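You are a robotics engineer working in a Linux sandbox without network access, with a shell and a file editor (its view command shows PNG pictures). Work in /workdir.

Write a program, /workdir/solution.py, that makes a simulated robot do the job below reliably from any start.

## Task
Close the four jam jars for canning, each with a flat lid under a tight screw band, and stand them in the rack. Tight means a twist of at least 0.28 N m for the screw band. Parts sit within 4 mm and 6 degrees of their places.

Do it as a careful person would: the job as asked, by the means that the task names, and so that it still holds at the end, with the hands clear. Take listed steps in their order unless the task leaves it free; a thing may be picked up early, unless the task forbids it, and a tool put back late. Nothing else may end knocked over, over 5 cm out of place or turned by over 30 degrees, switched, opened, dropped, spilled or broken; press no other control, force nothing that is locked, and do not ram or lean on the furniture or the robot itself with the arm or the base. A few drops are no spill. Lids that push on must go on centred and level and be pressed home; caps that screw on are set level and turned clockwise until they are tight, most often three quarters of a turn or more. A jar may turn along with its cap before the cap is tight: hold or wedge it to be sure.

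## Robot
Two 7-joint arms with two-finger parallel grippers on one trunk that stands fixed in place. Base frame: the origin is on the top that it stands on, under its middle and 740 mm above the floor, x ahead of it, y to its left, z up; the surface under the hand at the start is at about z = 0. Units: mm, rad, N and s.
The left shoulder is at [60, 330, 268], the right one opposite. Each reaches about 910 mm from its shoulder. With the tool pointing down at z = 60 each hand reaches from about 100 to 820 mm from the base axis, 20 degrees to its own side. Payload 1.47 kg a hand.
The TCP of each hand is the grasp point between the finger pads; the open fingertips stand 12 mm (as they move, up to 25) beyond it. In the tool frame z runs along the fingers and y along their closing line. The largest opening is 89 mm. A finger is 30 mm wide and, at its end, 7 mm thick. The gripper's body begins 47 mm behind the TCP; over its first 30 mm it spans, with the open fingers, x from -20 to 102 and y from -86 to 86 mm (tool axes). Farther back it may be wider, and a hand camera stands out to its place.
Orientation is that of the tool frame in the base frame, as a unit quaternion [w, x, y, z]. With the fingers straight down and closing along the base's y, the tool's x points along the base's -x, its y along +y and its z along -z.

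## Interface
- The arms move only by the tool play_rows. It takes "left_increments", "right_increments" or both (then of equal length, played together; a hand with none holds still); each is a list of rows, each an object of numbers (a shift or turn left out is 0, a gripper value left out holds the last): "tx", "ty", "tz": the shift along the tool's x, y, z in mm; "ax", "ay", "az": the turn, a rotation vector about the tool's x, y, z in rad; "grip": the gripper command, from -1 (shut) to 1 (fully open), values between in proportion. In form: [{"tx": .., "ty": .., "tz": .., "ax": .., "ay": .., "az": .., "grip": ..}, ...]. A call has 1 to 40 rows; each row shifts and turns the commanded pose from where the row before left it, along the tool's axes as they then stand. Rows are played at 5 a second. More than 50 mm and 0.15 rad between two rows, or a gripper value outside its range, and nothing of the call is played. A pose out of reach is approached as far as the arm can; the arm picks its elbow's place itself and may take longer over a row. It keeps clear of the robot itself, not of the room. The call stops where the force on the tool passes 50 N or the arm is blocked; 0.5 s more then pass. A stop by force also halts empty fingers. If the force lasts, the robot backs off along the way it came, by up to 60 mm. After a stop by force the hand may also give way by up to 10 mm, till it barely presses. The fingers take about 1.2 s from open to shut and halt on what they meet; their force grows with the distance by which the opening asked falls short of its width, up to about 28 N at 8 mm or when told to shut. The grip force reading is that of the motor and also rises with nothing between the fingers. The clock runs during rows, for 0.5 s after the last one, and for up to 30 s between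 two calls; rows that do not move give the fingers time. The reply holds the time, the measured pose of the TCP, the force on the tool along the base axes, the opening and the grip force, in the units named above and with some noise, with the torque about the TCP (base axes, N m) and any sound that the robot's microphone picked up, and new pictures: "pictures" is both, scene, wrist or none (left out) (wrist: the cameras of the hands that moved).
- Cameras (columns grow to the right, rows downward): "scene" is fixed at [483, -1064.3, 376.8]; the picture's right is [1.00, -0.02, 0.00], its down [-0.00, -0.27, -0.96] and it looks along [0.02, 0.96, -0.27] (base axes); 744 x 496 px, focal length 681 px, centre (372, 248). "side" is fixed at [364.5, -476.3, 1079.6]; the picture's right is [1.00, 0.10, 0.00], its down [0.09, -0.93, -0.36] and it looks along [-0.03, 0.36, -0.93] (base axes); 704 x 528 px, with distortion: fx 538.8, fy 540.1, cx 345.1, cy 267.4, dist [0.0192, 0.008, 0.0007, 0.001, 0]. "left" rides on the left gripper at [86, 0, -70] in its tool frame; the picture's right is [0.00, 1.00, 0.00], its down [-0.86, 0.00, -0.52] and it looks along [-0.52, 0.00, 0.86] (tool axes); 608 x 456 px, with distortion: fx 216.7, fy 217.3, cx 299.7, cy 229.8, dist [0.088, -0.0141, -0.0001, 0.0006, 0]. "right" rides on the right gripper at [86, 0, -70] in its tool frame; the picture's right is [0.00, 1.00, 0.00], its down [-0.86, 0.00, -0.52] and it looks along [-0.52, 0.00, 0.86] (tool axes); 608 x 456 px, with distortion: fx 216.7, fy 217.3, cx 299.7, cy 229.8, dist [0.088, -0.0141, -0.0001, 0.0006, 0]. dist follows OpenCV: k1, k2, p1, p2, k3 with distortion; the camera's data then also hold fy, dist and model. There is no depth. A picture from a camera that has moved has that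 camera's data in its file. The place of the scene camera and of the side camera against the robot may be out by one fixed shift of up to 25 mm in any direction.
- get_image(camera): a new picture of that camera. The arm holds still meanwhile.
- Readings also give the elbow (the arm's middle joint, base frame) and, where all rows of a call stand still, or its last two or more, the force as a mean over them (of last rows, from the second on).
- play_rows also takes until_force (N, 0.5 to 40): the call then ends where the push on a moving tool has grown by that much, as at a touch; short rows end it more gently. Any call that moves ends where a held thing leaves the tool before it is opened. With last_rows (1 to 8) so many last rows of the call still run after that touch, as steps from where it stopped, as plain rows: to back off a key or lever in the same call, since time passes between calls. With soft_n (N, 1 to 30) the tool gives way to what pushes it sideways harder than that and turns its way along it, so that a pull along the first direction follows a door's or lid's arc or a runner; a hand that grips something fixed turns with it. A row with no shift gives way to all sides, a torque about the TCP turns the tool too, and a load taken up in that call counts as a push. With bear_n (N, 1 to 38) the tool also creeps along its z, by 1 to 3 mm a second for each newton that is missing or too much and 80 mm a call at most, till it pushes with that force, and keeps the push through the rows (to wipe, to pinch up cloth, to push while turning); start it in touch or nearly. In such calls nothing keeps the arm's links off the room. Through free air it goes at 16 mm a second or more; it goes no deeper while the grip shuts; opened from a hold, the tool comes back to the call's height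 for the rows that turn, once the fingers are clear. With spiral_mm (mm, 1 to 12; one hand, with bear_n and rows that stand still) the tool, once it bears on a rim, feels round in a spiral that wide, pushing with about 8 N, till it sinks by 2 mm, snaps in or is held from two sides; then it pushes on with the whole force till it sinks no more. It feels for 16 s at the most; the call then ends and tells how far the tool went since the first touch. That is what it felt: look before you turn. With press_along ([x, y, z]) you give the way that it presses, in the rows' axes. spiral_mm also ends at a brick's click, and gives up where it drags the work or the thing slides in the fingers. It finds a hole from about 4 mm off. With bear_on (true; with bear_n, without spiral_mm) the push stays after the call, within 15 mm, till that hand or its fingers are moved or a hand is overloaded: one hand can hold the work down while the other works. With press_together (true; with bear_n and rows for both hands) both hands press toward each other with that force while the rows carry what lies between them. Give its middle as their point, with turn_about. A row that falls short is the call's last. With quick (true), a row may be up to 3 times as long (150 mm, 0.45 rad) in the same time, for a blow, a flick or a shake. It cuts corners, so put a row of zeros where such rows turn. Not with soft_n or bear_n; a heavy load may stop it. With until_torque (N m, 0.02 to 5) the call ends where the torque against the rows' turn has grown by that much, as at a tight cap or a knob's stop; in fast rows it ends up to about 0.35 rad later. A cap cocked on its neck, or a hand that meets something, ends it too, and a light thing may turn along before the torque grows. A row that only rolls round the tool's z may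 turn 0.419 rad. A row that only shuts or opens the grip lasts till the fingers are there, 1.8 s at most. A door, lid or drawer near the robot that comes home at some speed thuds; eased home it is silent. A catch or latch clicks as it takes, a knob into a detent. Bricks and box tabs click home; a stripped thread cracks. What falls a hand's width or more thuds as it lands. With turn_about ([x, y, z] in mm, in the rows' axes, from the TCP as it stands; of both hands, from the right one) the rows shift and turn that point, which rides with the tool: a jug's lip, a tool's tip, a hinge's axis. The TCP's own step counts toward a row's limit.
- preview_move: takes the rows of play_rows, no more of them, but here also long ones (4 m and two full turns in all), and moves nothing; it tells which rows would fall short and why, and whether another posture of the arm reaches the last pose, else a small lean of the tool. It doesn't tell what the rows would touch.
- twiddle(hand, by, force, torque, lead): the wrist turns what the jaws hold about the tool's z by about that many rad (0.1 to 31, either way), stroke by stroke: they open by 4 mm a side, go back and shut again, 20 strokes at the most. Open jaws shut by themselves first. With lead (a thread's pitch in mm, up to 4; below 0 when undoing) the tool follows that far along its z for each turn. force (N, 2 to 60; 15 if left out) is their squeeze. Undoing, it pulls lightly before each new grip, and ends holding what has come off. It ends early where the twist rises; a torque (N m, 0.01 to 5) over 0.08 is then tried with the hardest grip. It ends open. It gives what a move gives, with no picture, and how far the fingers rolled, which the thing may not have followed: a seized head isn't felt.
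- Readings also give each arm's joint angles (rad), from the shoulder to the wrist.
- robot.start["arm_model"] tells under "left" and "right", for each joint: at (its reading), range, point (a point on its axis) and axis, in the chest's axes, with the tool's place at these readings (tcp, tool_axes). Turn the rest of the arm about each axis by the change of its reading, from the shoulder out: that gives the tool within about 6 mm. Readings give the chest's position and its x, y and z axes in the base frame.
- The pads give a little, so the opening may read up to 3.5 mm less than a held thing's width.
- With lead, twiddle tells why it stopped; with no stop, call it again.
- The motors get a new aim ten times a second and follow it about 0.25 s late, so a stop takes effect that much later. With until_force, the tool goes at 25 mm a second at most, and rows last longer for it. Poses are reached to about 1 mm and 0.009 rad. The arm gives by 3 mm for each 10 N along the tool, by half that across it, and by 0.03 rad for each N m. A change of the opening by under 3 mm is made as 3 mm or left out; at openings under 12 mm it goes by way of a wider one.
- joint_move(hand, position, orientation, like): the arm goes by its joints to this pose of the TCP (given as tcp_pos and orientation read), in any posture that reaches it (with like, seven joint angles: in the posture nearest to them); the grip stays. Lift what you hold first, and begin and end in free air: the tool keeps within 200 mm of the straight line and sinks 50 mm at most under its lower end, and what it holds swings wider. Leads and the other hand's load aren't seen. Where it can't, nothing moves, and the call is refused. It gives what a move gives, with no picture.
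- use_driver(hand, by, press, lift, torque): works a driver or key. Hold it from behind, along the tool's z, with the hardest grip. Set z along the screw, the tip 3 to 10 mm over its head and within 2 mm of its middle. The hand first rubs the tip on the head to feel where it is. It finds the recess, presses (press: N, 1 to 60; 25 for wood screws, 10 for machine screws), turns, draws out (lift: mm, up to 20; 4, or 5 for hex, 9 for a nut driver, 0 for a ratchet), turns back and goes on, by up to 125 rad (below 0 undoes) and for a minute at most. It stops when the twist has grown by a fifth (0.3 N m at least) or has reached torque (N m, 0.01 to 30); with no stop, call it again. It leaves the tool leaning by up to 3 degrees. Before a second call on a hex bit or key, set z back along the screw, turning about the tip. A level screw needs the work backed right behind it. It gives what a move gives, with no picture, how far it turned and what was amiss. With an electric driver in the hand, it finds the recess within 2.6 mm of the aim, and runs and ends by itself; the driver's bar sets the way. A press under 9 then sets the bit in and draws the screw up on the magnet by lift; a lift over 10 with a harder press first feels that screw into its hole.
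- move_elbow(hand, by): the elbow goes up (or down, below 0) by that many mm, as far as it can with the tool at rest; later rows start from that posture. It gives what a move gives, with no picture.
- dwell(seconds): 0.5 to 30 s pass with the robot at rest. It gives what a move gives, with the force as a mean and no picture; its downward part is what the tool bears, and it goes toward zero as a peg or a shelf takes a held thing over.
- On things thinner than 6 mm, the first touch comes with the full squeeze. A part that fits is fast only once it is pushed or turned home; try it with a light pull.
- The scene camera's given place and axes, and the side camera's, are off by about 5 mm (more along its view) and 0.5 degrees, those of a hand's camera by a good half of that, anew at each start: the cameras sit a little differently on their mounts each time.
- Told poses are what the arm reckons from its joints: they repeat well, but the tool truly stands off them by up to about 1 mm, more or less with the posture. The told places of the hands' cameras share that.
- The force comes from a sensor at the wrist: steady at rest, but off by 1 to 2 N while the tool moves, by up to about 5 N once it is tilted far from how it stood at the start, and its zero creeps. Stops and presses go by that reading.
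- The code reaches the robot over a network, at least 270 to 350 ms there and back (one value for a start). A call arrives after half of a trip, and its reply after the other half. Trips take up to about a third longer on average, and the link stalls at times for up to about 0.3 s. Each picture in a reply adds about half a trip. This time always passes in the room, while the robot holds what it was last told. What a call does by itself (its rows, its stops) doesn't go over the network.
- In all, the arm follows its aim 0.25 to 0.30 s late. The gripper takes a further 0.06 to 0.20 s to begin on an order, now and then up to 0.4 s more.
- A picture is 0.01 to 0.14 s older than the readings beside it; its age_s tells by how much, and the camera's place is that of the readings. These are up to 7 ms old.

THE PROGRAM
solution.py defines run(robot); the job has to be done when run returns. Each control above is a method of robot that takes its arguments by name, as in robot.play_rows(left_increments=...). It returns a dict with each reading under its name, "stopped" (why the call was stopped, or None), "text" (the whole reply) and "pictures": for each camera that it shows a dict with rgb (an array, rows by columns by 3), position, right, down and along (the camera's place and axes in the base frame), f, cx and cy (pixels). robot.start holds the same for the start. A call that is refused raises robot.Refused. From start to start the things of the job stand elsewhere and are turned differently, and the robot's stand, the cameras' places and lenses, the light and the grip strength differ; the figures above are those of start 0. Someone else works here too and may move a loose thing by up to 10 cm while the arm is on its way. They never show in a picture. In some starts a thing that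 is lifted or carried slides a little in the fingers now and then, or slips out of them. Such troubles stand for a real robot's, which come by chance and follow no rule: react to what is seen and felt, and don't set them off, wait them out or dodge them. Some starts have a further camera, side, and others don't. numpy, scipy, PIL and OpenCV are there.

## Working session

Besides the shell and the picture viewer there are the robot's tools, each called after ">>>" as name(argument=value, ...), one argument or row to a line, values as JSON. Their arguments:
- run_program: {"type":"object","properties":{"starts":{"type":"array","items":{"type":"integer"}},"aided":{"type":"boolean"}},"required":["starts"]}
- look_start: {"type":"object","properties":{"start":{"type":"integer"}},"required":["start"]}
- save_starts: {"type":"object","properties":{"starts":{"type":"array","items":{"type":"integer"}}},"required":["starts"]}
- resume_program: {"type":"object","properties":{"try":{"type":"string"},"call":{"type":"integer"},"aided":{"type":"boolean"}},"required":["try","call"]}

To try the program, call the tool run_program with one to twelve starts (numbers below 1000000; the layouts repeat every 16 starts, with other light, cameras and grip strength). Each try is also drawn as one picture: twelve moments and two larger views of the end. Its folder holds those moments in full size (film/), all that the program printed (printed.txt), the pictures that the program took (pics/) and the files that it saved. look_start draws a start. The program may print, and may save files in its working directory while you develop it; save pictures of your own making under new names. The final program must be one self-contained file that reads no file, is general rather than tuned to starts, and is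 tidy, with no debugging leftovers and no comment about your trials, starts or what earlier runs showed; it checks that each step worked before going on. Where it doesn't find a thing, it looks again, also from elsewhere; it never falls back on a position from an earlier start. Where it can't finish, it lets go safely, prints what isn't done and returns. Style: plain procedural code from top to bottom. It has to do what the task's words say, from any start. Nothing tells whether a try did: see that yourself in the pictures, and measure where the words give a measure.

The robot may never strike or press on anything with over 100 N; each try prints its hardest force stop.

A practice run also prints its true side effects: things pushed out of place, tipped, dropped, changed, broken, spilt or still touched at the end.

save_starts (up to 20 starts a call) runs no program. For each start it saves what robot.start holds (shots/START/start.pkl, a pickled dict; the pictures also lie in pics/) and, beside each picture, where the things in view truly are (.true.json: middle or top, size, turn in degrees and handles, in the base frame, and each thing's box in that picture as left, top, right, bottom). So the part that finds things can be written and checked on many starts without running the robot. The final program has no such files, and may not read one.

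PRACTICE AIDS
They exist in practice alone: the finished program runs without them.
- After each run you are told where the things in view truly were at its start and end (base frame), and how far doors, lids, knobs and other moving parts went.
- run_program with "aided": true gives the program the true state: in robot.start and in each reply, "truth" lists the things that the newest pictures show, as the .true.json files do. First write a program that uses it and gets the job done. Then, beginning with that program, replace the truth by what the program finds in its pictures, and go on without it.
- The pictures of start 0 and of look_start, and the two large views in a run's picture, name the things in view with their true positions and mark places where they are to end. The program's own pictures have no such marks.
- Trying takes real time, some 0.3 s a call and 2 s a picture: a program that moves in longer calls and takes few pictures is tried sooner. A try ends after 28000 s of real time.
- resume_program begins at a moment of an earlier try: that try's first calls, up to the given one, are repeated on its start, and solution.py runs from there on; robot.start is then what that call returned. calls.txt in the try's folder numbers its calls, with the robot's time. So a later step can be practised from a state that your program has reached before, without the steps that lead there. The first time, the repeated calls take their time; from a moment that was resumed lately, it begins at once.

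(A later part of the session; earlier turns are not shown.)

View /workdir/view/sides.png

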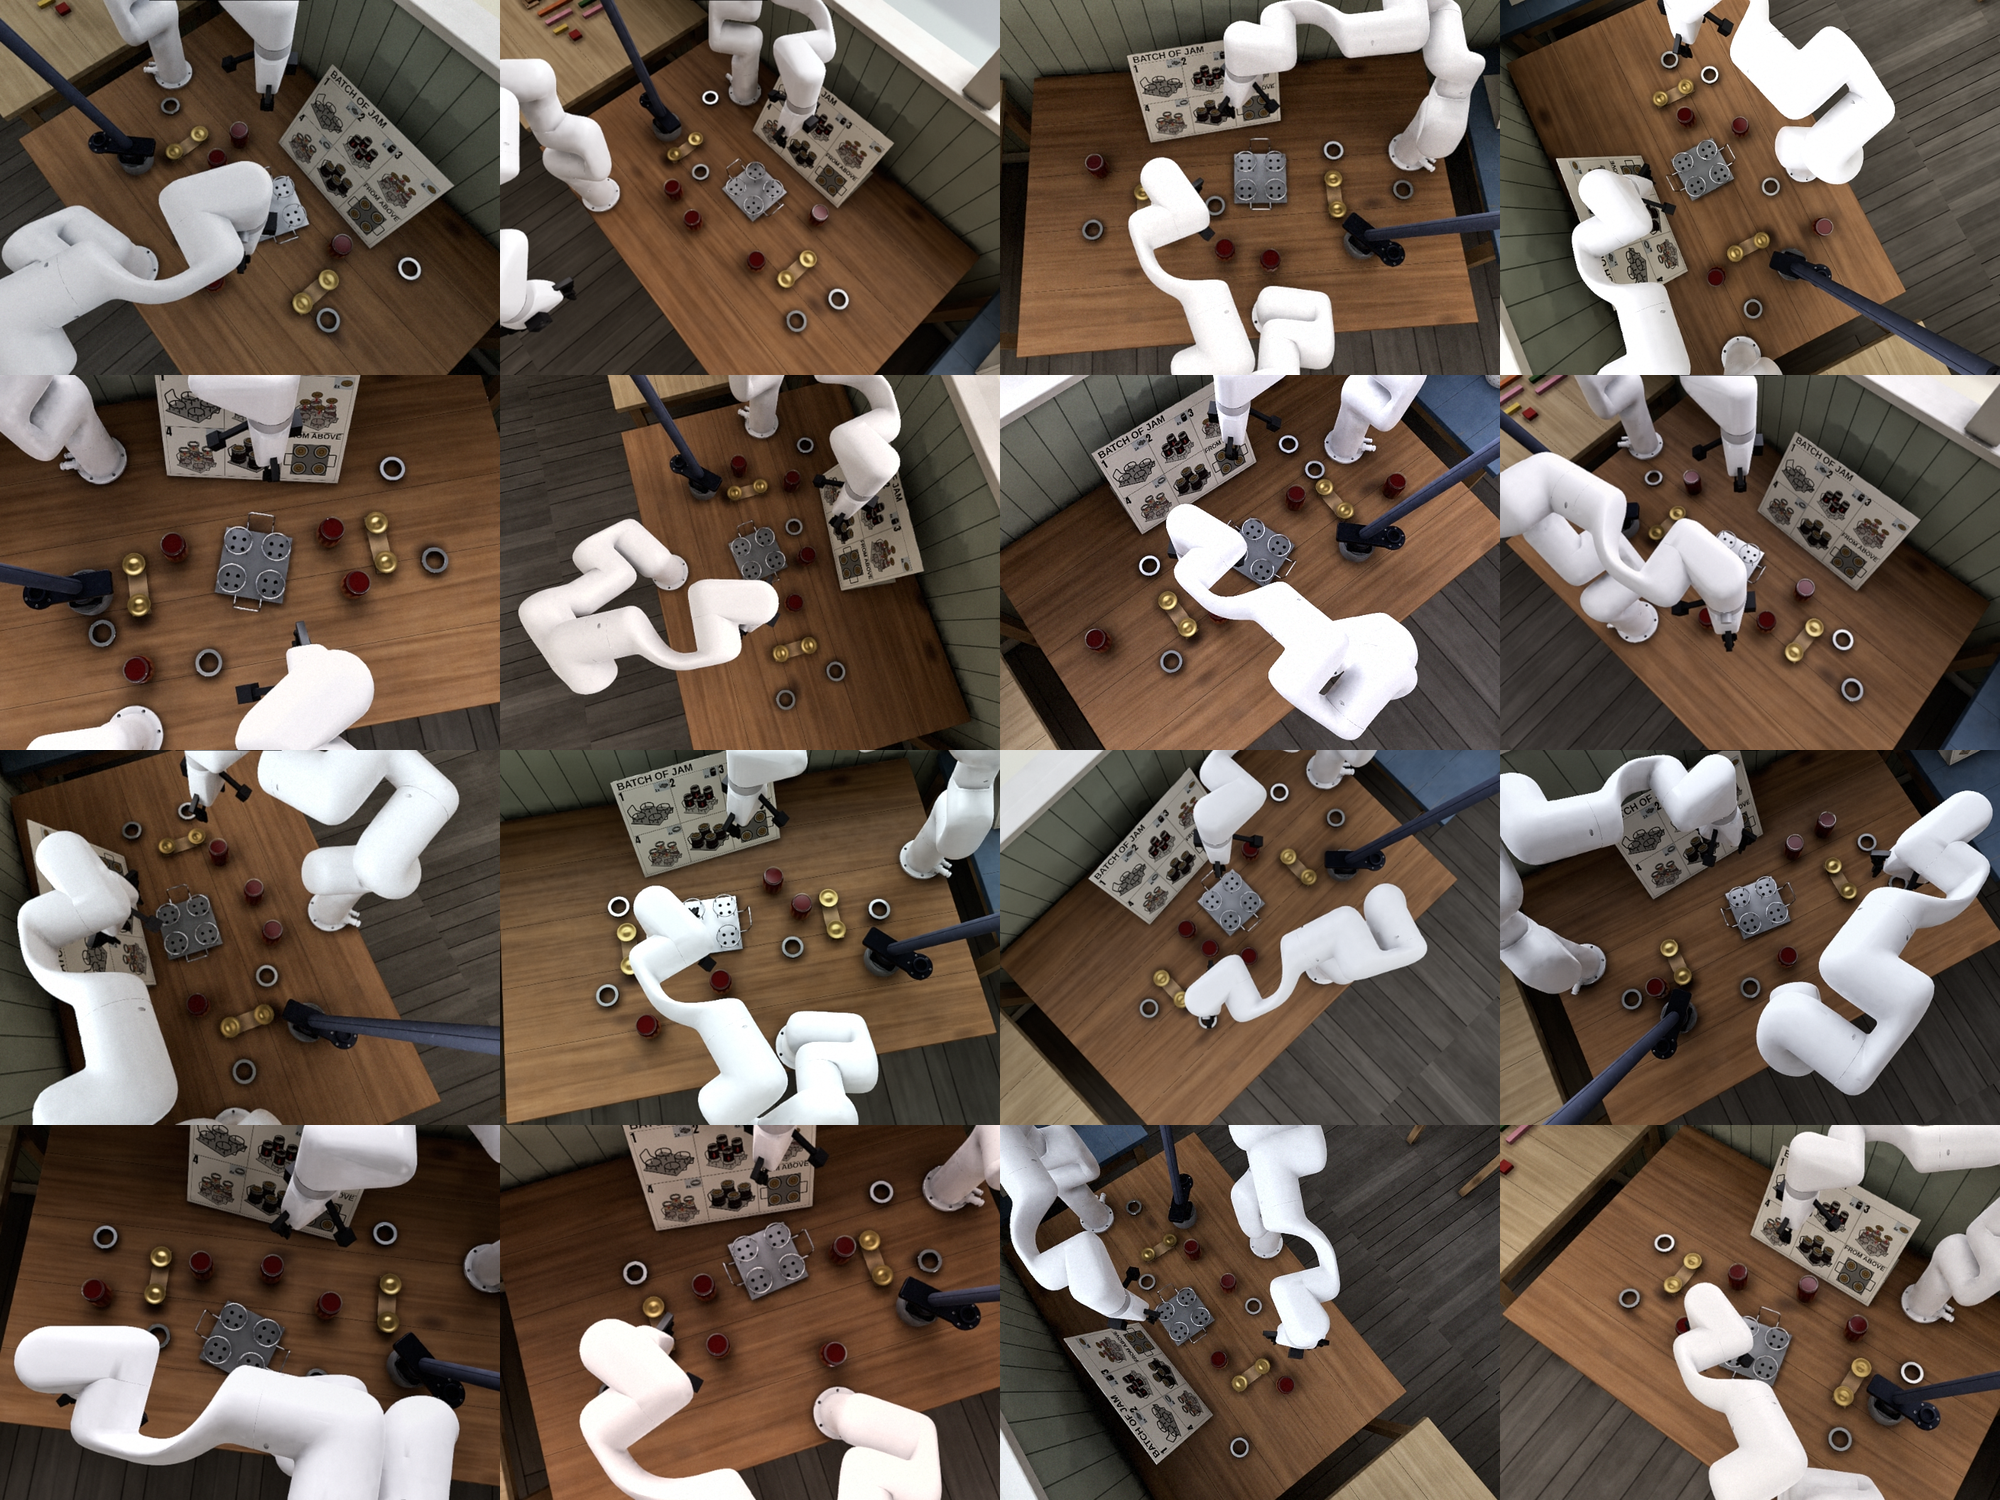

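View /workdir/view/scenes1.png

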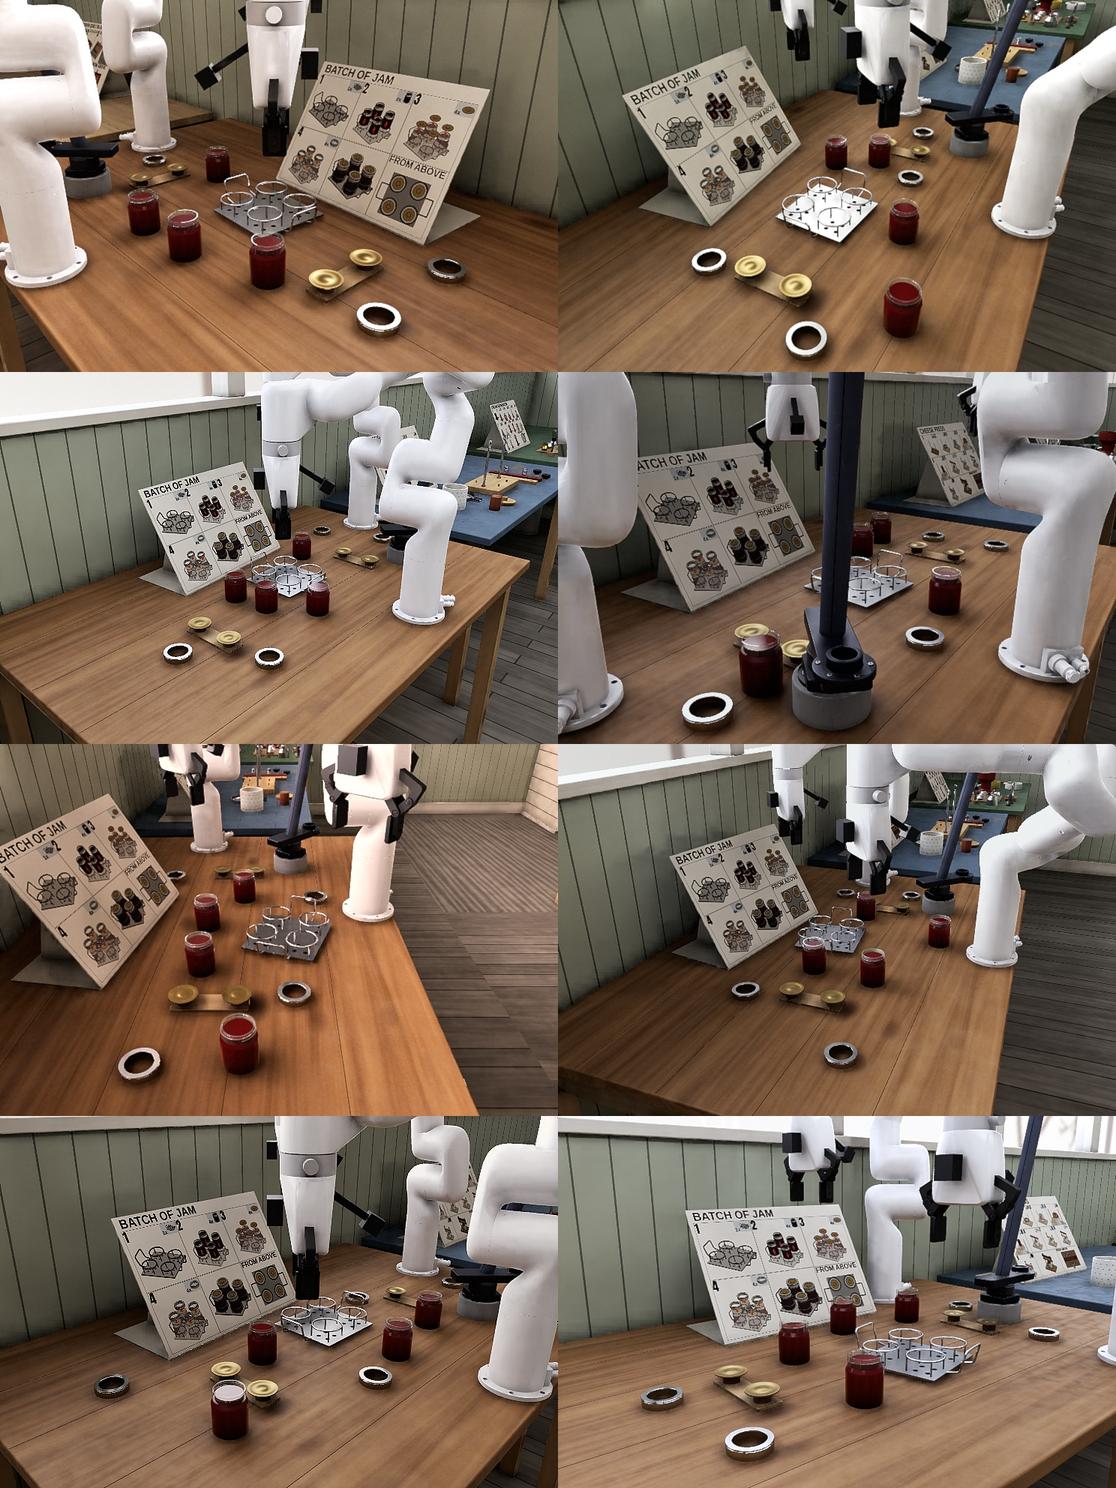

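```bash
cd /workdir; mkdir -p dev; cat > dev/lib0.py <<'E'
import numpy as np, pickle, time
from scipy.spatial.transform import Rotation as Rot
S={}
def pose(h):
    r=S['r']; q=r[h+'_orientation']
    return np.array(r[h+'_tcp_pos'],float), Rot.from_quat([q[1],q[2],q[3],q[0]]).as_matrix()
def down(psi):
    c,s=np.cos(psi),np.sin(psi)
    return np.array([[c,s,0],[s,-c,0],[0,0,-1.]])
def yaw(h):
    R=pose(h)[1]; return np.arctan2(R[1,0],R[0,0])
def roll(h):
    return S['r'][h+'_joint angles'][6]*(1 if h=='left' else -1)
def wrap(a): return (a+np.pi)%(2*np.pi)-np.pi
def show(tag,h):
    r=S['r']
    print(f"[{S['n']}] {tag} t={r['time']} p={r[h+'_tcp_pos']} yaw={np.degrees(yaw(h)):.1f} F={r[h+'_force']} T={r[h+'_torque']} w={r[h+'_gripper_width']} gf={r[h+'_grip_force']} q={r[h+'_joint angles']} stop={r['stopped']}", {k:v for k,v in r.items() if k not in S['keys'] and k!='truth'})
def play(h,rows,tag='',**kw):
    S['r']=S['robot'].play_rows(**{h+'_increments':rows},**kw); S['n']+=1
    show(tag,h); return S['r']
def move(h,p,dpsi=0.,step=45.,grip=None,tag='move',**kw):
    p0,R0=pose(h); y0=yaw(h); p=np.array(p,float)
    n=int(max(1,np.ceil(np.linalg.norm(p-p0)/step),np.ceil(abs(dpsi)/0.14)))
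    rows=[];pa,Ra=p0,R0
    for k in range(1,n+1):
        pb=p0+(p-p0)*k/n; Rb=down(y0+dpsi*k/n)
        t=Ra.T@(pb-pa); a=Rot.from_matrix(Ra.T@Rb).as_rotvec()
        rows.append(dict(zip(('tx','ty','tz','ax','ay','az'),map(float,[*t,*a]))))
        pa,Ra=pb,Rb
    if grip is not None: rows[0]['grip']=grip/44.5-1
    while len(rows)>40:
        play(h,rows[:40],tag); rows=rows[40:]
    return play(h,rows,tag,**kw)
def turn_to(h,psi):
    return wrap(roll(h)+wrap(psi-yaw(h)))-roll(h)
def grip(h,w,**kw): return play(h,[{'grip':w/44.5-1}],'grip',**kw)
def snap(cam,name):
    r=S['robot'].get_image(camera=cam); S['n']+=1
    pickle.dump((r,S['r']|{'pictures':None}),open(f'{name}.pkl','wb')); return r
def init(robot):
    S.update(robot=robot,r=robot.start,n=0,keys=set(robot.start))
E
cat dev/lib0.py > solution.py; cat >> solution.py <<'E'
def run(robot):
    init(robot); h='right'
    t0=time.time()
    move(h,[605,-89,200],turn_to(h,0.))
    for nm,p in (('jar',[605,-89,115]),('lid',[690,-48,110]),('band',[807,-62,60])):
        move(h,[p[0],p[1],150],turn_to(h,0.)); r=snap(h,nm+'_hi')
        print(r['text'], list(r))
        move(h,p); snap(h,nm+'_0')
        move(h,p,np.pi/2); snap(h,nm+'_90')
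        move(h,p,-np.pi); snap(h,nm+'_m90')
        move(h,[p[0],p[1],150])
    snap('scene','scene1')
    move(h,[387,2,150]); snap(h,'rack_a')
    move(h,[387,2,100],np.pi/2); snap(h,'rack_b')
    snap('scene','scene2'); snap('side','side2')
    move(h,[200,-30,200]); snap(h,'pole_a')
    move(h,[180,-130,200],-0.6); snap(h,'pole_b')
    p0,R0=pose(h)
    for tgt in ([110,-48,200],[60,-20,200],[0,0,200],[17,-96,200],[17,-96,20]):
        t=R0.T@(np.array(tgt)-p0)
        r=robot.preview_move(right_increments=[dict(tx=t[0],ty=t[1],tz=t[2])])
        print(tgt,r)
    print(time.time()-t0)
E
```

```text
(no output)
```

>>> run_program(
  starts=[4],
  aided=true,
)

```text
start 4: the program ran to its end; ended at 64 s after 44 calls; force stops 0; side effects: none; picture: runs/002_start4/film.png
truly, at the start (base frame, mm): canning rack middle [387.0, 2.0, 27.0], turned 70.0 degrees; strawberry jam jar middle [210.0, 68.0, 38.0], turned 113.0 degrees; flat lid middle [110.0, 48.0, 22.0], turned 0.0 degrees; strawberry jam jar middle [574.0, 42.0, 38.0], turned 17.0 degrees; flat lid middle [690.0, 48.0, 22.0], turned 0.0 degrees; strawberry jam jar middle [94.0, -192.0, 38.0], turned -96.0 degrees; flat lid middle [110.0, -48.0, 22.0], turned 0.0 degrees; strawberry jam jar middle [605.0, -89.0, 38.0], turned -88.0 degrees; flat lid middle [690.0, -48.0, 22.0], turned 0.0 degrees; screw band middle [17.0, -96.0, 7.0], turned -99.0 degrees; screw band middle [763.0, 179.0, 7.0], turned 174.0 degrees; screw band middle [246.0, -204.0, 7.0], turned 133.0 degrees; screw band middle [807.0, -62.0, 7.0], turned -2.0 degrees; leaflet middle [441.0, 308.0, 133.0], turned -13.0 degrees
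truly, at the end (base frame, mm): canning rack middle [387.0, 2.0, 27.0], turned 70.0 degrees; strawberry jam jar middle [210.0, 68.0, 38.0], turned 113.0 degrees; flat lid middle [110.0, 48.0, 22.0], turned 0.0 degrees; strawberry jam jar middle [574.0, 42.0, 38.0], turned 17.0 degrees; flat lid middle [690.0, 48.0, 22.0], turned 0.0 degrees; strawberry jam jar middle [94.0, -192.0, 38.0], turned -96.0 degrees; flat lid middle [110.0, -48.0, 22.0], turned 0.0 degrees; strawberry jam jar middle [605.0, -89.0, 38.0], turned -88.0 degrees; flat lid middle [690.0, -48.0, 22.0], turned 0.0 degrees; screw band middle [17.0, -96.0, 7.0], turned -99.0 degrees; screw band middle [763.0, 179.0, 7.0], turned 174.0 degrees; screw band middle [246.0, -204.0, 7.0], turned 133.0 degrees; screw band middle [807.0, -62.0, 7.0], turned -2.0 degrees; leaflet middle [441.0, 308.0, 133.0], turned -13.0 degrees
_z': [0.0, 15.0]}, {'name': 'leaflet', 'centre': [441.0, 308.0, 133.0], 'size': [420.0, 193.0, 265.0], 'yaw': -13.0, 'tilt': 0, 'foot_top_z': [0.0, 265.0]}], 'pictures': {}}
[17, -96, 20] {'stopped': None, 'text': "right hand would fall short: row 1 (row 1: the arm would meet the robot's body; short by 17.0 mm and 0.0 rad; no clear posture reaches the last pose from here)", 'right hand would fall short': "row 1 (row 1: the arm would meet the robot's body; short by 17.0 mm and 0.0 rad; no clear posture reaches the last pose from here)", 'truth': [{'name': 'canning rack', 'centre': [387.0, 2.0, 27.0], 'size': [230.0, 160.0, 53.0], 'yaw': 70.0, 'tilt': 0, 'foot_top_z': [0.0, 53.0]}, {'name': 'strawberry jam jar', 'centre': [210.0, 68.0, 38.0], 'size': [58.0, 58.0, 76.0], 'yaw': 113.0, 'tilt': 0, 'foot_top_z': [0.0, 76.0]}, {'name': 'flat lid', 'centre': [110.0, 48.0, 22.0], 'size': [53.0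, 53.0, 5.0], 'yaw': 0.0, 'tilt': 0, 'foot_top_z': [20.0, 25.0]}, {'name': 'strawberry jam jar', 'centre': [574.0, 42.0, 38.0], 'size': [58.0, 58.0, 76.0], 'yaw': 17.0, 'tilt': 0, 'foot_top_z': [0.0, 76.0]}, {'name': 'flat lid', 'centre': [690.0, 48.0, 22.0], 'size': [53.0, 53.0, 5.0], 'yaw': 0.0, 'tilt': 0, 'foot_top_z': [20.0, 25.0]}, {'name': 'strawberry jam jar', 'centre': [94.0, -192.0, 38.0], 'size': [58.0, 58.0, 76.0], 'yaw': -96.0, 'tilt': 0, 'foot_top_z': [0.0, 76.0]}, {'name': 'flat lid', 'centre': [110.0, -48.0, 22.0], 'size': [53.0, 53.0, 5.0], 'yaw': 0.0, 'tilt': 0, 'foot_top_z': [20.0, 25.0]}, {'name': 'strawberry jam jar', 'centre': [605.0, -89.0, 38.0], 'size': [58.0, 58.0, 76.0], 'yaw': -88.0, 'tilt': 0, 'foot_top_z': [0.0, 76.0]}, {'name': 'flat lid', 'centre': [690.0, -48.0, 22.0], 'size': [53.0, 53.0, 5.0], 'yaw': 0.0, 'tilt': 0, 'foot_top_z': [20.0, 25.0]}, {'name': 'screw band', 'centre': [17.0, -96.0, 7.0], 'size': [61.0, 61.0, 14.0], 'yaw': -99.0, 'tilt': 0, 'foot_top_z': [0.0, 15.0]}, {'name': 'screw band', 'centre': [763.0, 179.0, 7.0], 'size': [61.0, 61.0, 14.0], 'yaw': 174.0, 'tilt': 0, 'foot_top_z': [0.0, 15.0]}, {'name': 'screw band', 'centre': [246.0, -204.0, 7.0], 'size': [61.0, 61.0, 14.0], 'yaw': 133.0, 'tilt': 0, 'foot_top_z': [0.0, 15.0]}, {'name': 'screw band', 'centre': [807.0, -62.0, 7.0], 'size': [61.0, 61.0, 14.0], 'yaw': -2.0, 'tilt': 0, 'foot_top_z': [0.0, 15.0]}, {'name': 'leaflet', 'centre': [441.0, 308.0, 133.0], 'size': [420.0, 193.0, 265.0], 'yaw': -13.0, 'tilt': 0, 'foot_top_z': [0.0, 265.0]}], 'pictures': {}}
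71.02967262268066
```

```bash
cd /workdir; ls runs/002_start4 runs/002_start4/*/ | head -120 | tr '\n' ' '; grep -v '^truth' runs/002_start4/printed.txt | cut -c1-260 | head -70; head -5 runs/002_start4/calls.txt | cut -c1-200
```

```text
runs/002_start4: band_0.pkl band_90.pkl band_hi.pkl band_m90.pkl calls.txt film film.png jar_0.pkl jar_90.pkl jar_hi.pkl jar_m90.pkl lid_0.pkl lid_90.pkl lid_hi.pkl lid_m90.pkl pics pole_a.pkl pole_b.pkl printed.txt rack_a.pkl rack_b.pkl scene1.pkl scene2.pkl side2.pkl solution.py  runs/002_start4/film/: 00_0s.png 01_5s.png 02_12s.png 03_23s.png 04_30s.png 05_36s.png 06_41s.png 07_47s.png 08_47s.png 09_56s.png 10_62s.png 11_64s.png  runs/002_start4/pics/: 000_left.json 000_left.png 000_right.json 000_right.png 000_scene.json 000_scene.png 000_side.json 000_side.png 004_right.json 004_right.png 006_right.json 006_right.png 009_right.json 009_right.png 012_right.json 012_right.png 015_right.json 015_right.png 018_right.json 018_right.png 021_right.json 021_right.png 024_right.json 024_right.png 027_right.json 027_right.png 030_right.json 030_right.png 032_right.json 032_right.png 034_right.json 034_right.png 037_scene.json 037_scene.png 039_right.json 039_right.png 042_right.json 042_right.png 043_scene.json 043_scene.png 044_side.json 044_side.png 046_right.json 046_right.png 048_right.json 048_right.png [1] move t=5.3 p=[605.6, -89.2, 200.9] yaw=-0.5 F=[-0.3, 0.0, 0.3] T=[-0.01, -0.03, -0.01] w=88.8 gf=0.0 q=[1.206, 0.77, -1.154, 1.478, 0.707, 1.354, 0.014] stop=None {"right joints allow a turn about the tool's z of": [3.142, -3.316]}
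[2] move t=6.6 p=[604.9, -89.6, 150.0] yaw=0.2 F=[0.1, -0.2, 0.3] T=[0.01, 0.01, -0.01] w=88.8 gf=0.2 q=[1.199, 0.805, -1.094, 1.56, 0.747, 1.244, -0.024] stop=None {"right joints allow a turn about the tool's z of": [3.142, -3.316]}
taken ['stopped', 'text', 'taken', 'truth', 'pictures']
[4] move t=8.2 p=[604.4, -89.2, 115.6] yaw=0.2 F=[-0.1, -0.1, 0.1] T=[0.02, -0.01, 0.0] w=88.8 gf=0.1 q=[1.206, 0.855, -1.077, 1.6, 0.799, 1.182, -0.051] stop=None {"right joints allow a turn about the tool's z of": [3.316, -3.316]}
[6] move t=11.9 p=[604.9, -87.9, 114.1] yaw=90.5 F=[0.0, 0.2, 0.6] T=[-0.02, 0.01, 0.0] w=88.8 gf=0.0 q=[1.04, 0.698, -0.799, 1.618, 0.555, 1.066, -1.497] stop=None {"right joints allow a turn about the tool's z of": [4.887, -1.745]}
[8] move t=17.8 p=[605.0, -88.6, 114.9] yaw=-89.8 F=[0.3, -0.1, 0.2] T=[0.02, 0.05, 0.0] w=88.8 gf=0.0 q=[1.281, 1.019, -1.271, 1.576, 0.998, 1.312, 1.435] stop=None {"right joints allow a turn about the tool's z of": [1.571, -4.887]}
[10] move t=19.6 p=[605.4, -89.5, 149.6] yaw=-89.7 F=[0.2, 0.3, 0.4] T=[-0.04, 0.04, 0.0] w=88.8 gf=0.1 q=[1.281, 0.972, -1.302, 1.541, 0.948, 1.365, 1.454] stop=None {"right joints allow a turn about the tool's z of": [1.571, -4.887]}
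[11] move t=22.8 p=[690.1, -48.1, 148.5] yaw=0.1 F=[-0.2, -0.1, 0.4] T=[0.01, -0.04, -0.01] w=88.8 gf=0.1 q=[0.799, 1.096, -0.942, 0.853, 0.806, 1.484, 0.14] stop=None {"right joints allow a turn about the tool's z of": [2.967, -3.316]}
taken ['stopped', 'text', 'taken', 'truth', 'pictures']
[13] move t=25.2 p=[690.4, -46.8, 111.6] yaw=-0.1 F=[0.0, 0.1, 0.2] T=[-0.01, 0.0, -0.01] w=88.8 gf=0.0 q=[0.838, 1.112, -0.923, 0.953, 0.819, 1.381, 0.115] stop=None {"right joints allow a turn about the tool's z of": [2.967, -3.316]}
[15] move t=29.8 p=[688.8, -48.9, 109.9] yaw=89.8 F=[-0.2, 0.0, 0.2] T=[0.0, -0.02, -0.01] w=88.8 gf=0.0 q=[0.791, 1.047, -0.759, 0.983, 0.66, 1.319, -1.41] stop=None {"right joints allow a turn about the tool's z of": [4.538, -1.745]}
[17] move t=35.7 p=[690.5, -47.9, 109.6] yaw=-90.5 F=[0.0, -0.1, 0.4] T=[0.02, 0.0, 0.0] w=88.8 gf=0.0 q=[0.876, 1.19, -1.098, 0.93, 0.986, 1.454, 1.653] stop=None {"right joints allow a turn about the tool's z of": [1.396, -4.887]}
[19] move t=37.2 p=[689.9, -48.3, 150.2] yaw=-90.3 F=[-0.2, -0.1, 0.4] T=[0.03, -0.01, -0.01] w=88.8 gf=0.1 q=[0.846, 1.143, -1.098, 0.864, 0.949, 1.525, 1.677] stop=None {"right joints allow a turn about the tool's z of": [1.396, -4.887]}
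[20] move t=39.5 p=[713.4, -51.0, 150.3] yaw=-71.6 F=[0.5, 0.5, 0.1] T=[-0.07, 0.07, -0.01] w=88.8 gf=0.1 q=[0.529, 1.286, -0.911, 0.323, 0.862, 1.651, 1.524] stop=None {'right hand out of reach, approached as far as the arm can': 'row 3 (row 3: the arm is str
taken ['stopped', 'text', 'taken', 'truth', 'pictures']
[22] move t=41.1 p=[713.7, -51.6, 149.8] yaw=-71.6 F=[0.2, 0.3, 0.4] T=[-0.04, 0.03, -0.01] w=88.8 gf=0.1 q=[0.553, 1.269, -0.915, 0.375, 0.857, 1.634, 1.506] stop=None {'right hand out of reach, approached as far as the arm can': 'row 1 (row 1: the arm is str
[24] move t=42.8 p=[717.6, -52.5, 146.4] yaw=-67.6 F=[-0.1, -0.1, 0.2] T=[0.02, -0.01, -0.01] w=88.8 gf=0.1 q=[0.545, 1.274, -0.897, 0.37, 0.845, 1.62, 1.438] stop=None {'right hand out of reach, approached as far as the arm can': 'row 1 (row 1: the arm is str
[26] move t=45.1 p=[718.4, -52.3, 142.8] yaw=-75.2 F=[-0.7, 0.3, 0.7] T=[-0.06, -0.06, -0.01] w=88.8 gf=0.2 q=[0.539, 1.234, -0.702, 0.426, 0.658, 1.566, 1.581] stop=None {'right hand out of reach, approached as far as the arm can': 'row 2 (row 2: the arm is s
[28] move t=46.9 p=[718.8, -53.2, 142.5] yaw=-75.2 F=[-0.4, 0.1, 0.2] T=[-0.01, -0.05, 0.0] w=88.8 gf=0.0 q=[0.522, 1.251, -0.693, 0.386, 0.654, 1.58, 1.59] stop=None {'right hand out of reach, approached as far as the arm can': 'row 1 (row 1: the arm is stret
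[30] move t=50.9 p=[388.4, 2.8, 150.5] yaw=-75.1 F=[0.4, 0.1, 0.5] T=[-0.01, 0.06, -0.01] w=88.8 gf=0.1 q=[1.799, 0.166, -1.035, 2.173, 0.185, 0.89, 1.965] stop=None {"right joints allow a turn about the tool's z of": [1.571, -5.061]}
[32] move t=55.4 p=[386.9, 1.0, 99.6] yaw=14.6 F=[-0.4, 0.4, 0.1] T=[-0.05, -0.05, 0.0] w=88.8 gf=0.2 q=[1.52, 0.23, -0.74, 2.229, 0.223, 0.754, 0.375] stop=None {"right joints allow a turn about the tool's z of": [3.142, -3.491]}
[36] move t=58.8 p=[199.7, -31.4, 200.1] yaw=14.9 F=[0.1, 0.2, -0.1] T=[-0.02, 0.04, 0.01] w=88.8 gf=0.0 q=[1.67, -0.52, -0.494, 2.555, -0.271, 1.063, 1.105] stop=None {"right joints allow a turn about the tool's z of": [2.269, -4.887]}
[38] move t=61.2 p=[180.2, -129.3, 200.7] yaw=-19.5 F=[-0.3, 0.5, 0.6] T=[-0.07, -0.04, -0.01] w=88.8 gf=0.0 q=[1.388, -0.899, -0.309, 2.791, -0.253, 1.246, 1.618] stop=None {"right joints allow a turn about the tool's z of": [2.793, -5.76]}
[110, -48, 200] {'stopped': None, 'text': 'every row is in reach', 'every row is in reach': '', 'truth': [{'name': 'canning rack', 'centre': [387.0, 2.0, 27.0], 'size': [230.0, 160.0, 53.0], 'yaw': 70.0, 'tilt': 0, 'foot_top_z': [0.0, 53.0]}, {'name': 'strawbe
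[60, -20, 200] {'stopped': None, 'text': 'every row is in reach', 'every row is in reach': '', 'truth': [{'name': 'canning rack', 'centre': [387.0, 2.0, 27.0], 'size': [230.0, 160.0, 53.0], 'yaw': 70.0, 'tilt': 0, 'foot_top_z': [0.0, 53.0]}, {'name': 'strawber
[0, 0, 200] {'stopped': None, 'text': "right hand would fall short: row 1 (row 1: the arm would meet the robot's body; short by 32.0 mm and 0.0 rad; no clear posture reaches the last pose from here; it does with the tool turned by [-0.105, 0.244, 0.0] rad abou
[17, -96, 200] {'stopped': None, 'text': 'every row is in reach', 'every row is in reach': '', 'truth': [{'name': 'canning rack', 'centre': [387.0, 2.0, 27.0], 'size': [230.0, 160.0, 53.0], 'yaw': 70.0, 'tilt': 0, 'foot_top_z': [0.0, 53.0]}, {'name': 'strawber
[17, -96, 20] {'stopped': None, 'text': "right hand would fall short: row 1 (row 1: the arm would meet the robot's body; short by 17.0 mm and 0.0 rad; no clear posture reaches the last pose from here)", 'right hand would fall short': "row 1 (row 1: the arm wou
71.02967262268066
1 5.3 s play_rows
2 6.6 s play_rows
3 7.0 s get_image
4 8.2 s play_rows
5 8.5 s get_image
```

```bash
cd /workdir; cat > dev/mont.py <<'E'
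import sys
from PIL import Image, ImageDraw
def mont(files,out,cols=3,scale=1.0,crop=None):
    ims=[]
    for f in files:
        im=Image.open(f).convert('RGB') if isinstance(f,str) else Image.fromarray(f)
        if crop: im=im.crop(crop)
        im=im.resize((int(im.width*scale),int(im.height*scale)),Image.LANCZOS)
        if isinstance(f,str): ImageDraw.Draw(im).text((3,3),f.split('/')[-1],fill=(0,255,255))
        ims.append(im)
    w=max(i.width for i in ims);h=max(i.height for i in ims)
    W=Image.new('RGB',(w*min(cols,len(ims)),h*((len(ims)+cols-1)//cols)))
    for k,i in enumerate(ims): W.paste(i,((k%cols)*w,(k//cols)*h))
    W.save(out)
if __name__=='__main__':
    mont(sys.argv[3:],'/workdir/view/m.png',int(sys.argv[1]),float(sys.argv[2]))
E
P=runs/002_start4/pics; python3 dev/mont.py 3 1 $P/004_right.png $P/006_right.png $P/009_right.png $P/018_right.png $P/021_right.png $P/039_right.png $P/042_right.png $P/046_right.png $P/048_right.png; grep -o "out of reach[^}]*" runs/002_start4/printed.txt | head -3
```

```text
out of reach, approached as far as the arm can': 'row 3 (row 3: the arm is stretched; short by 6.0 mm and 0.07 rad)', "right joints allow a turn about the tool's z of": [1.571, -4.538]
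out of reach, approached as far as the arm can': 'row 1 (row 1: the arm is stretched; short by 42.0 mm and 0.0 rad)', "right joints allow a turn about the tool's z of": [1.571, -4.538]
out of reach, approached as far as the arm can': 'row 1 (row 1: the arm is stretched; short by 6.0 mm and 0.07 rad)', "right joints allow a turn about the tool's z of": [1.571, -4.538]
```

View /workdir/view/m.png

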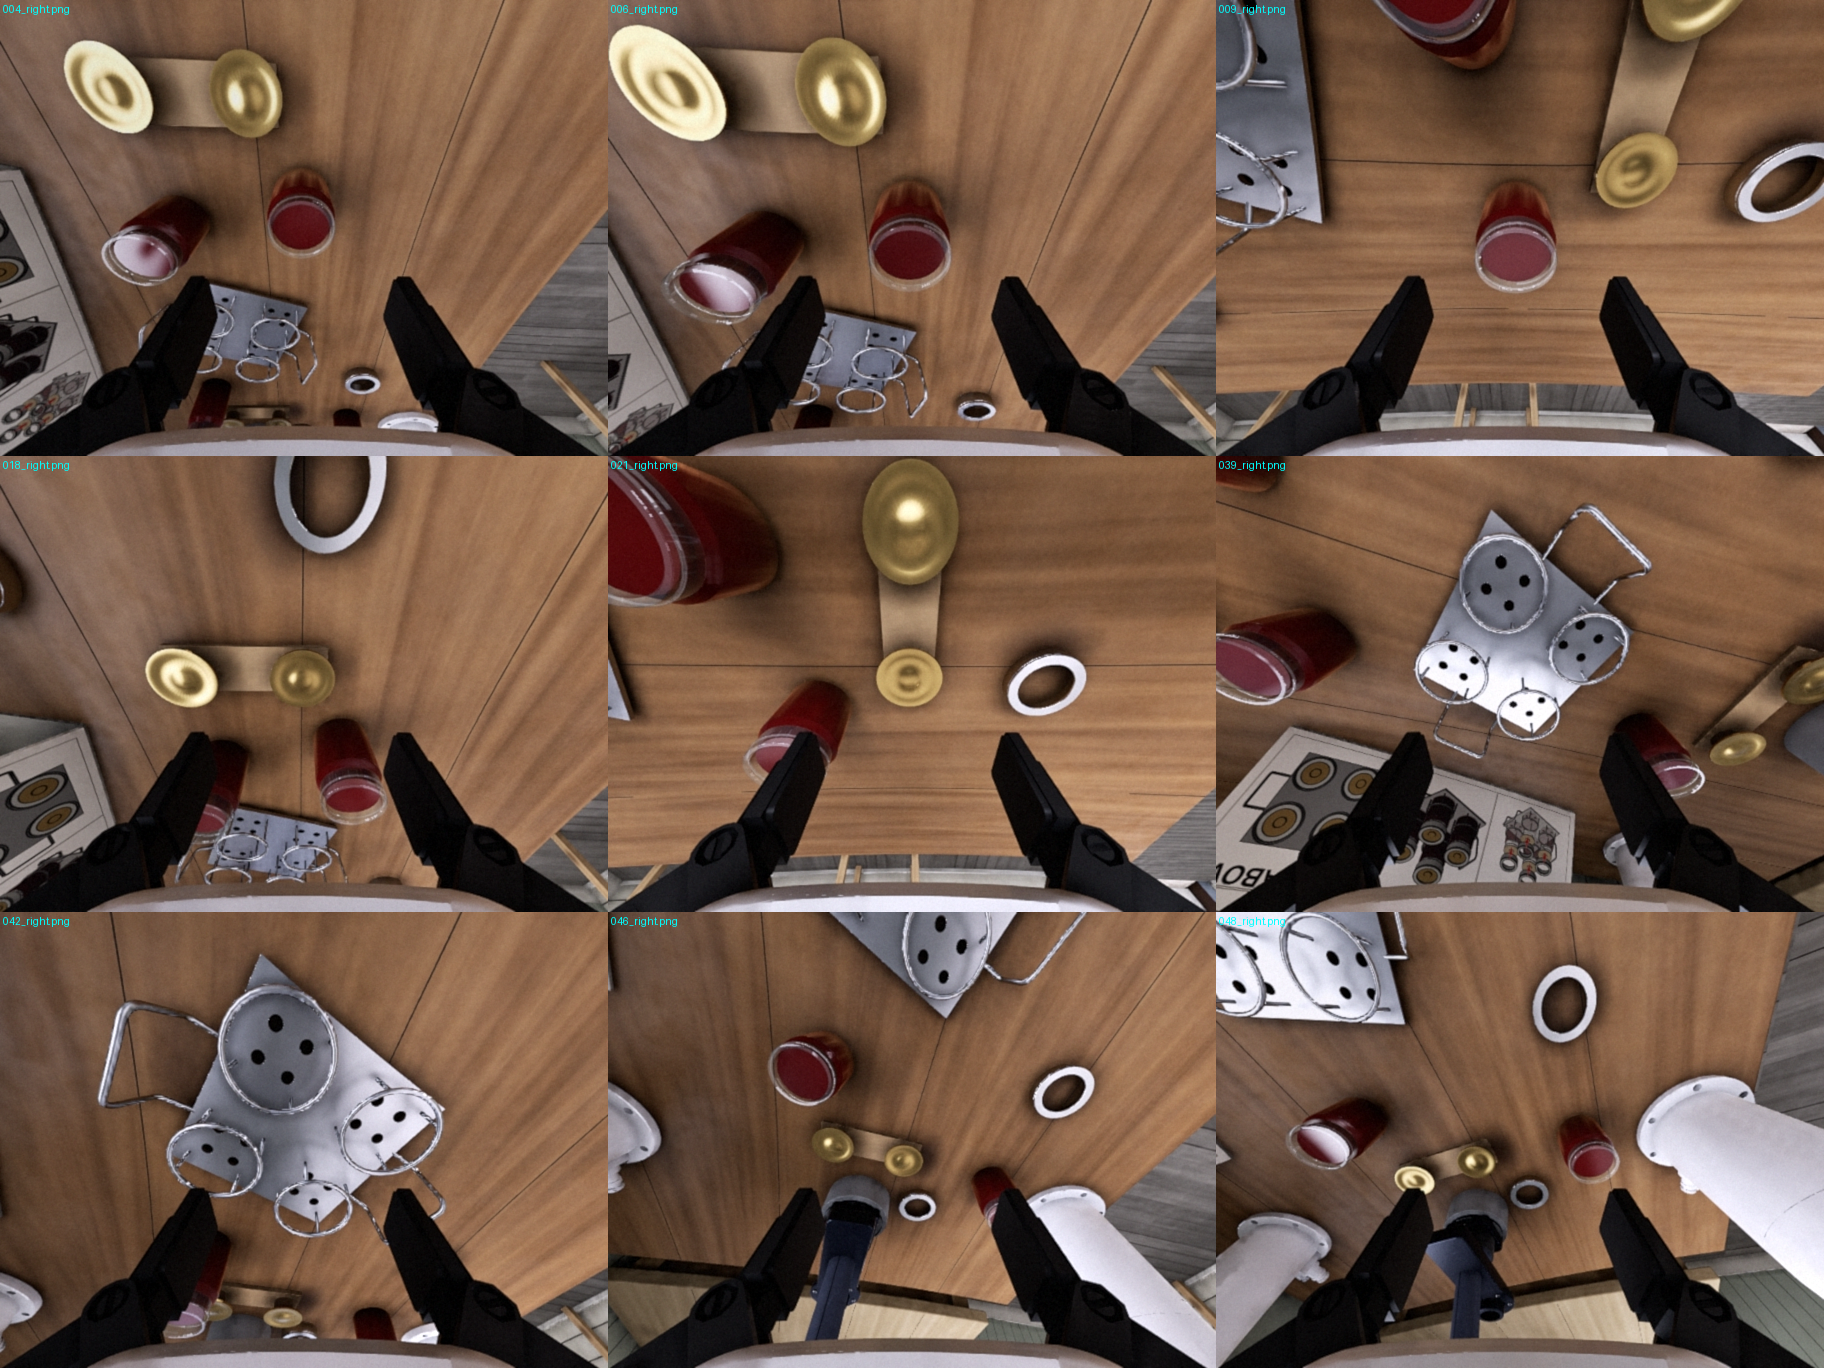

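```bash
cd /workdir; sed -i "s/ and k!='truth'})/ and k!='truth' and 'joints allow' not in k})/; s/ q={r\[h+'_joint angles'\]}//" dev/lib0.py; cat >> dev/lib0.py <<'E'
def tr(near=None,rad=60):
    for t in S['r'].get('truth',[]):
        if near is None or np.hypot(t['centre'][0]-near[0],t['centre'][1]-near[1])<rad:
            print('      ',t['name'][-4:],{k:v for k,v in t.items() if k not in('name','size','box')})
def fine(h,p,n=3):
    for i in range(n):
        if np.linalg.norm(pose(h)[0]-p)<0.3: break
        move(h,p,tag='fine')
def end():
    print(' '*2500)
E
cat dev/lib0.py > solution.py; cat >> solution.py <<'E'
def run(robot):
    init(robot); h='right'
    J=[605,-89]
    move(h,[690,-48,120],turn_to(h,0.),grip=75)
    move(h,[690,-48,39]); fine(h,[690,-48,39]); snap(h,'lid_pre')
    grip(h,50); snap(h,'lid_grip')
    move(h,[690,-48,120]); snap(h,'lid_up')
    move(h,J+[120]); move(h,J+[103]); fine(h,J+[103]); snap(h,'lid_over'); 
    move(h,J+[85],step=2,until_force=3,pictures='both'); tr(J)
    grip(h,75); move(h,J+[130],pictures='both'); tr(J)
    move(h,[246,-204,130]); move(h,[246,-204,23]); fine(h,[246,-204,23]); snap(h,'band_pre')
    grip(h,0); snap(h,'band_grip')
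    move(h,[246,-204,130]); snap(h,'band_up')
    move(h,J+[130]); move(h,J+[108]); fine(h,J+[108]); snap(h,'band_over')
    move(h,J+[80],step=2,until_force=4,pictures='both'); tr(J)
    for k in range(10):
        play(h,[{'az':0.14}]*2,'turn',bear_n=8,until_torque=0.3); tr(J)
    play(h,[{}],pictures='both')
    for k in range(2):
        S['r']=robot.twiddle(hand=h,by=6,force=28,torque=0.4,lead=3); show('twiddle',h); tr(J)
    move(h,J+[130],pictures='both'); tr(J)
    end()
E
```

```text
(no output)
```

>>> run_program(
  starts=[4],
  aided=true,
)

```text
start 4: the program ran to its end; ended at 123 s after 50 calls; force stops 0; side effects: none; picture: runs/003_start4/film.png
truly, at the start (base frame, mm): canning rack middle [387.0, 2.0, 27.0], turned 70.0 degrees; strawberry jam jar middle [210.0, 68.0, 38.0], turned 113.0 degrees; flat lid middle [110.0, 48.0, 22.0], turned 0.0 degrees; strawberry jam jar middle [574.0, 42.0, 38.0], turned 17.0 degrees; flat lid middle [690.0, 48.0, 22.0], turned 0.0 degrees; strawberry jam jar middle [94.0, -192.0, 38.0], turned -96.0 degrees; flat lid middle [110.0, -48.0, 22.0], turned 0.0 degrees; strawberry jam jar middle [605.0, -89.0, 38.0], turned -88.0 degrees; flat lid middle [690.0, -48.0, 22.0], turned 0.0 degrees; screw band middle [17.0, -96.0, 7.0], turned -99.0 degrees; screw band middle [763.0, 179.0, 7.0], turned 174.0 degrees; screw band middle [246.0, -204.0, 7.0], turned 133.0 degrees; screw band middle [807.0, -62.0, 7.0], turned -2.0 degrees; leaflet middle [441.0, 308.0, 133.0], turned -13.0 degrees
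truly, at the end (base frame, mm): canning rack middle [387.0, 2.0, 27.0], turned 70.0 degrees; strawberry jam jar middle [210.0, 68.0, 38.0], turned 113.0 degrees; flat lid middle [110.0, 48.0, 22.0], turned 0.0 degrees; strawberry jam jar middle [574.0, 42.0, 38.0], turned 17.0 degrees; flat lid middle [690.0, 48.0, 22.0], turned 0.0 degrees; strawberry jam jar middle [94.0, -192.0, 38.0], turned -96.0 degrees; flat lid middle [110.0, -48.0, 22.0], turned 0.0 degrees; strawberry jam jar middle [606.0, -90.0, 38.0], turned 117.0 degrees; flat lid middle [605.0, -90.0, 76.0], turned -156.0 degrees; screw band middle [17.0, -96.0, 7.0], turned -99.0 degrees; screw band middle [763.0, 179.0, 7.0], turned 174.0 degrees; screw band middle [606.0, -90.0, 74.0], turned 26.0 degrees; screw band middle [807.0, -62.0, 7.0], turned -2.0 degrees; leaflet middle [441.0, 308.0, 133.0], turned -13.0 degrees
```

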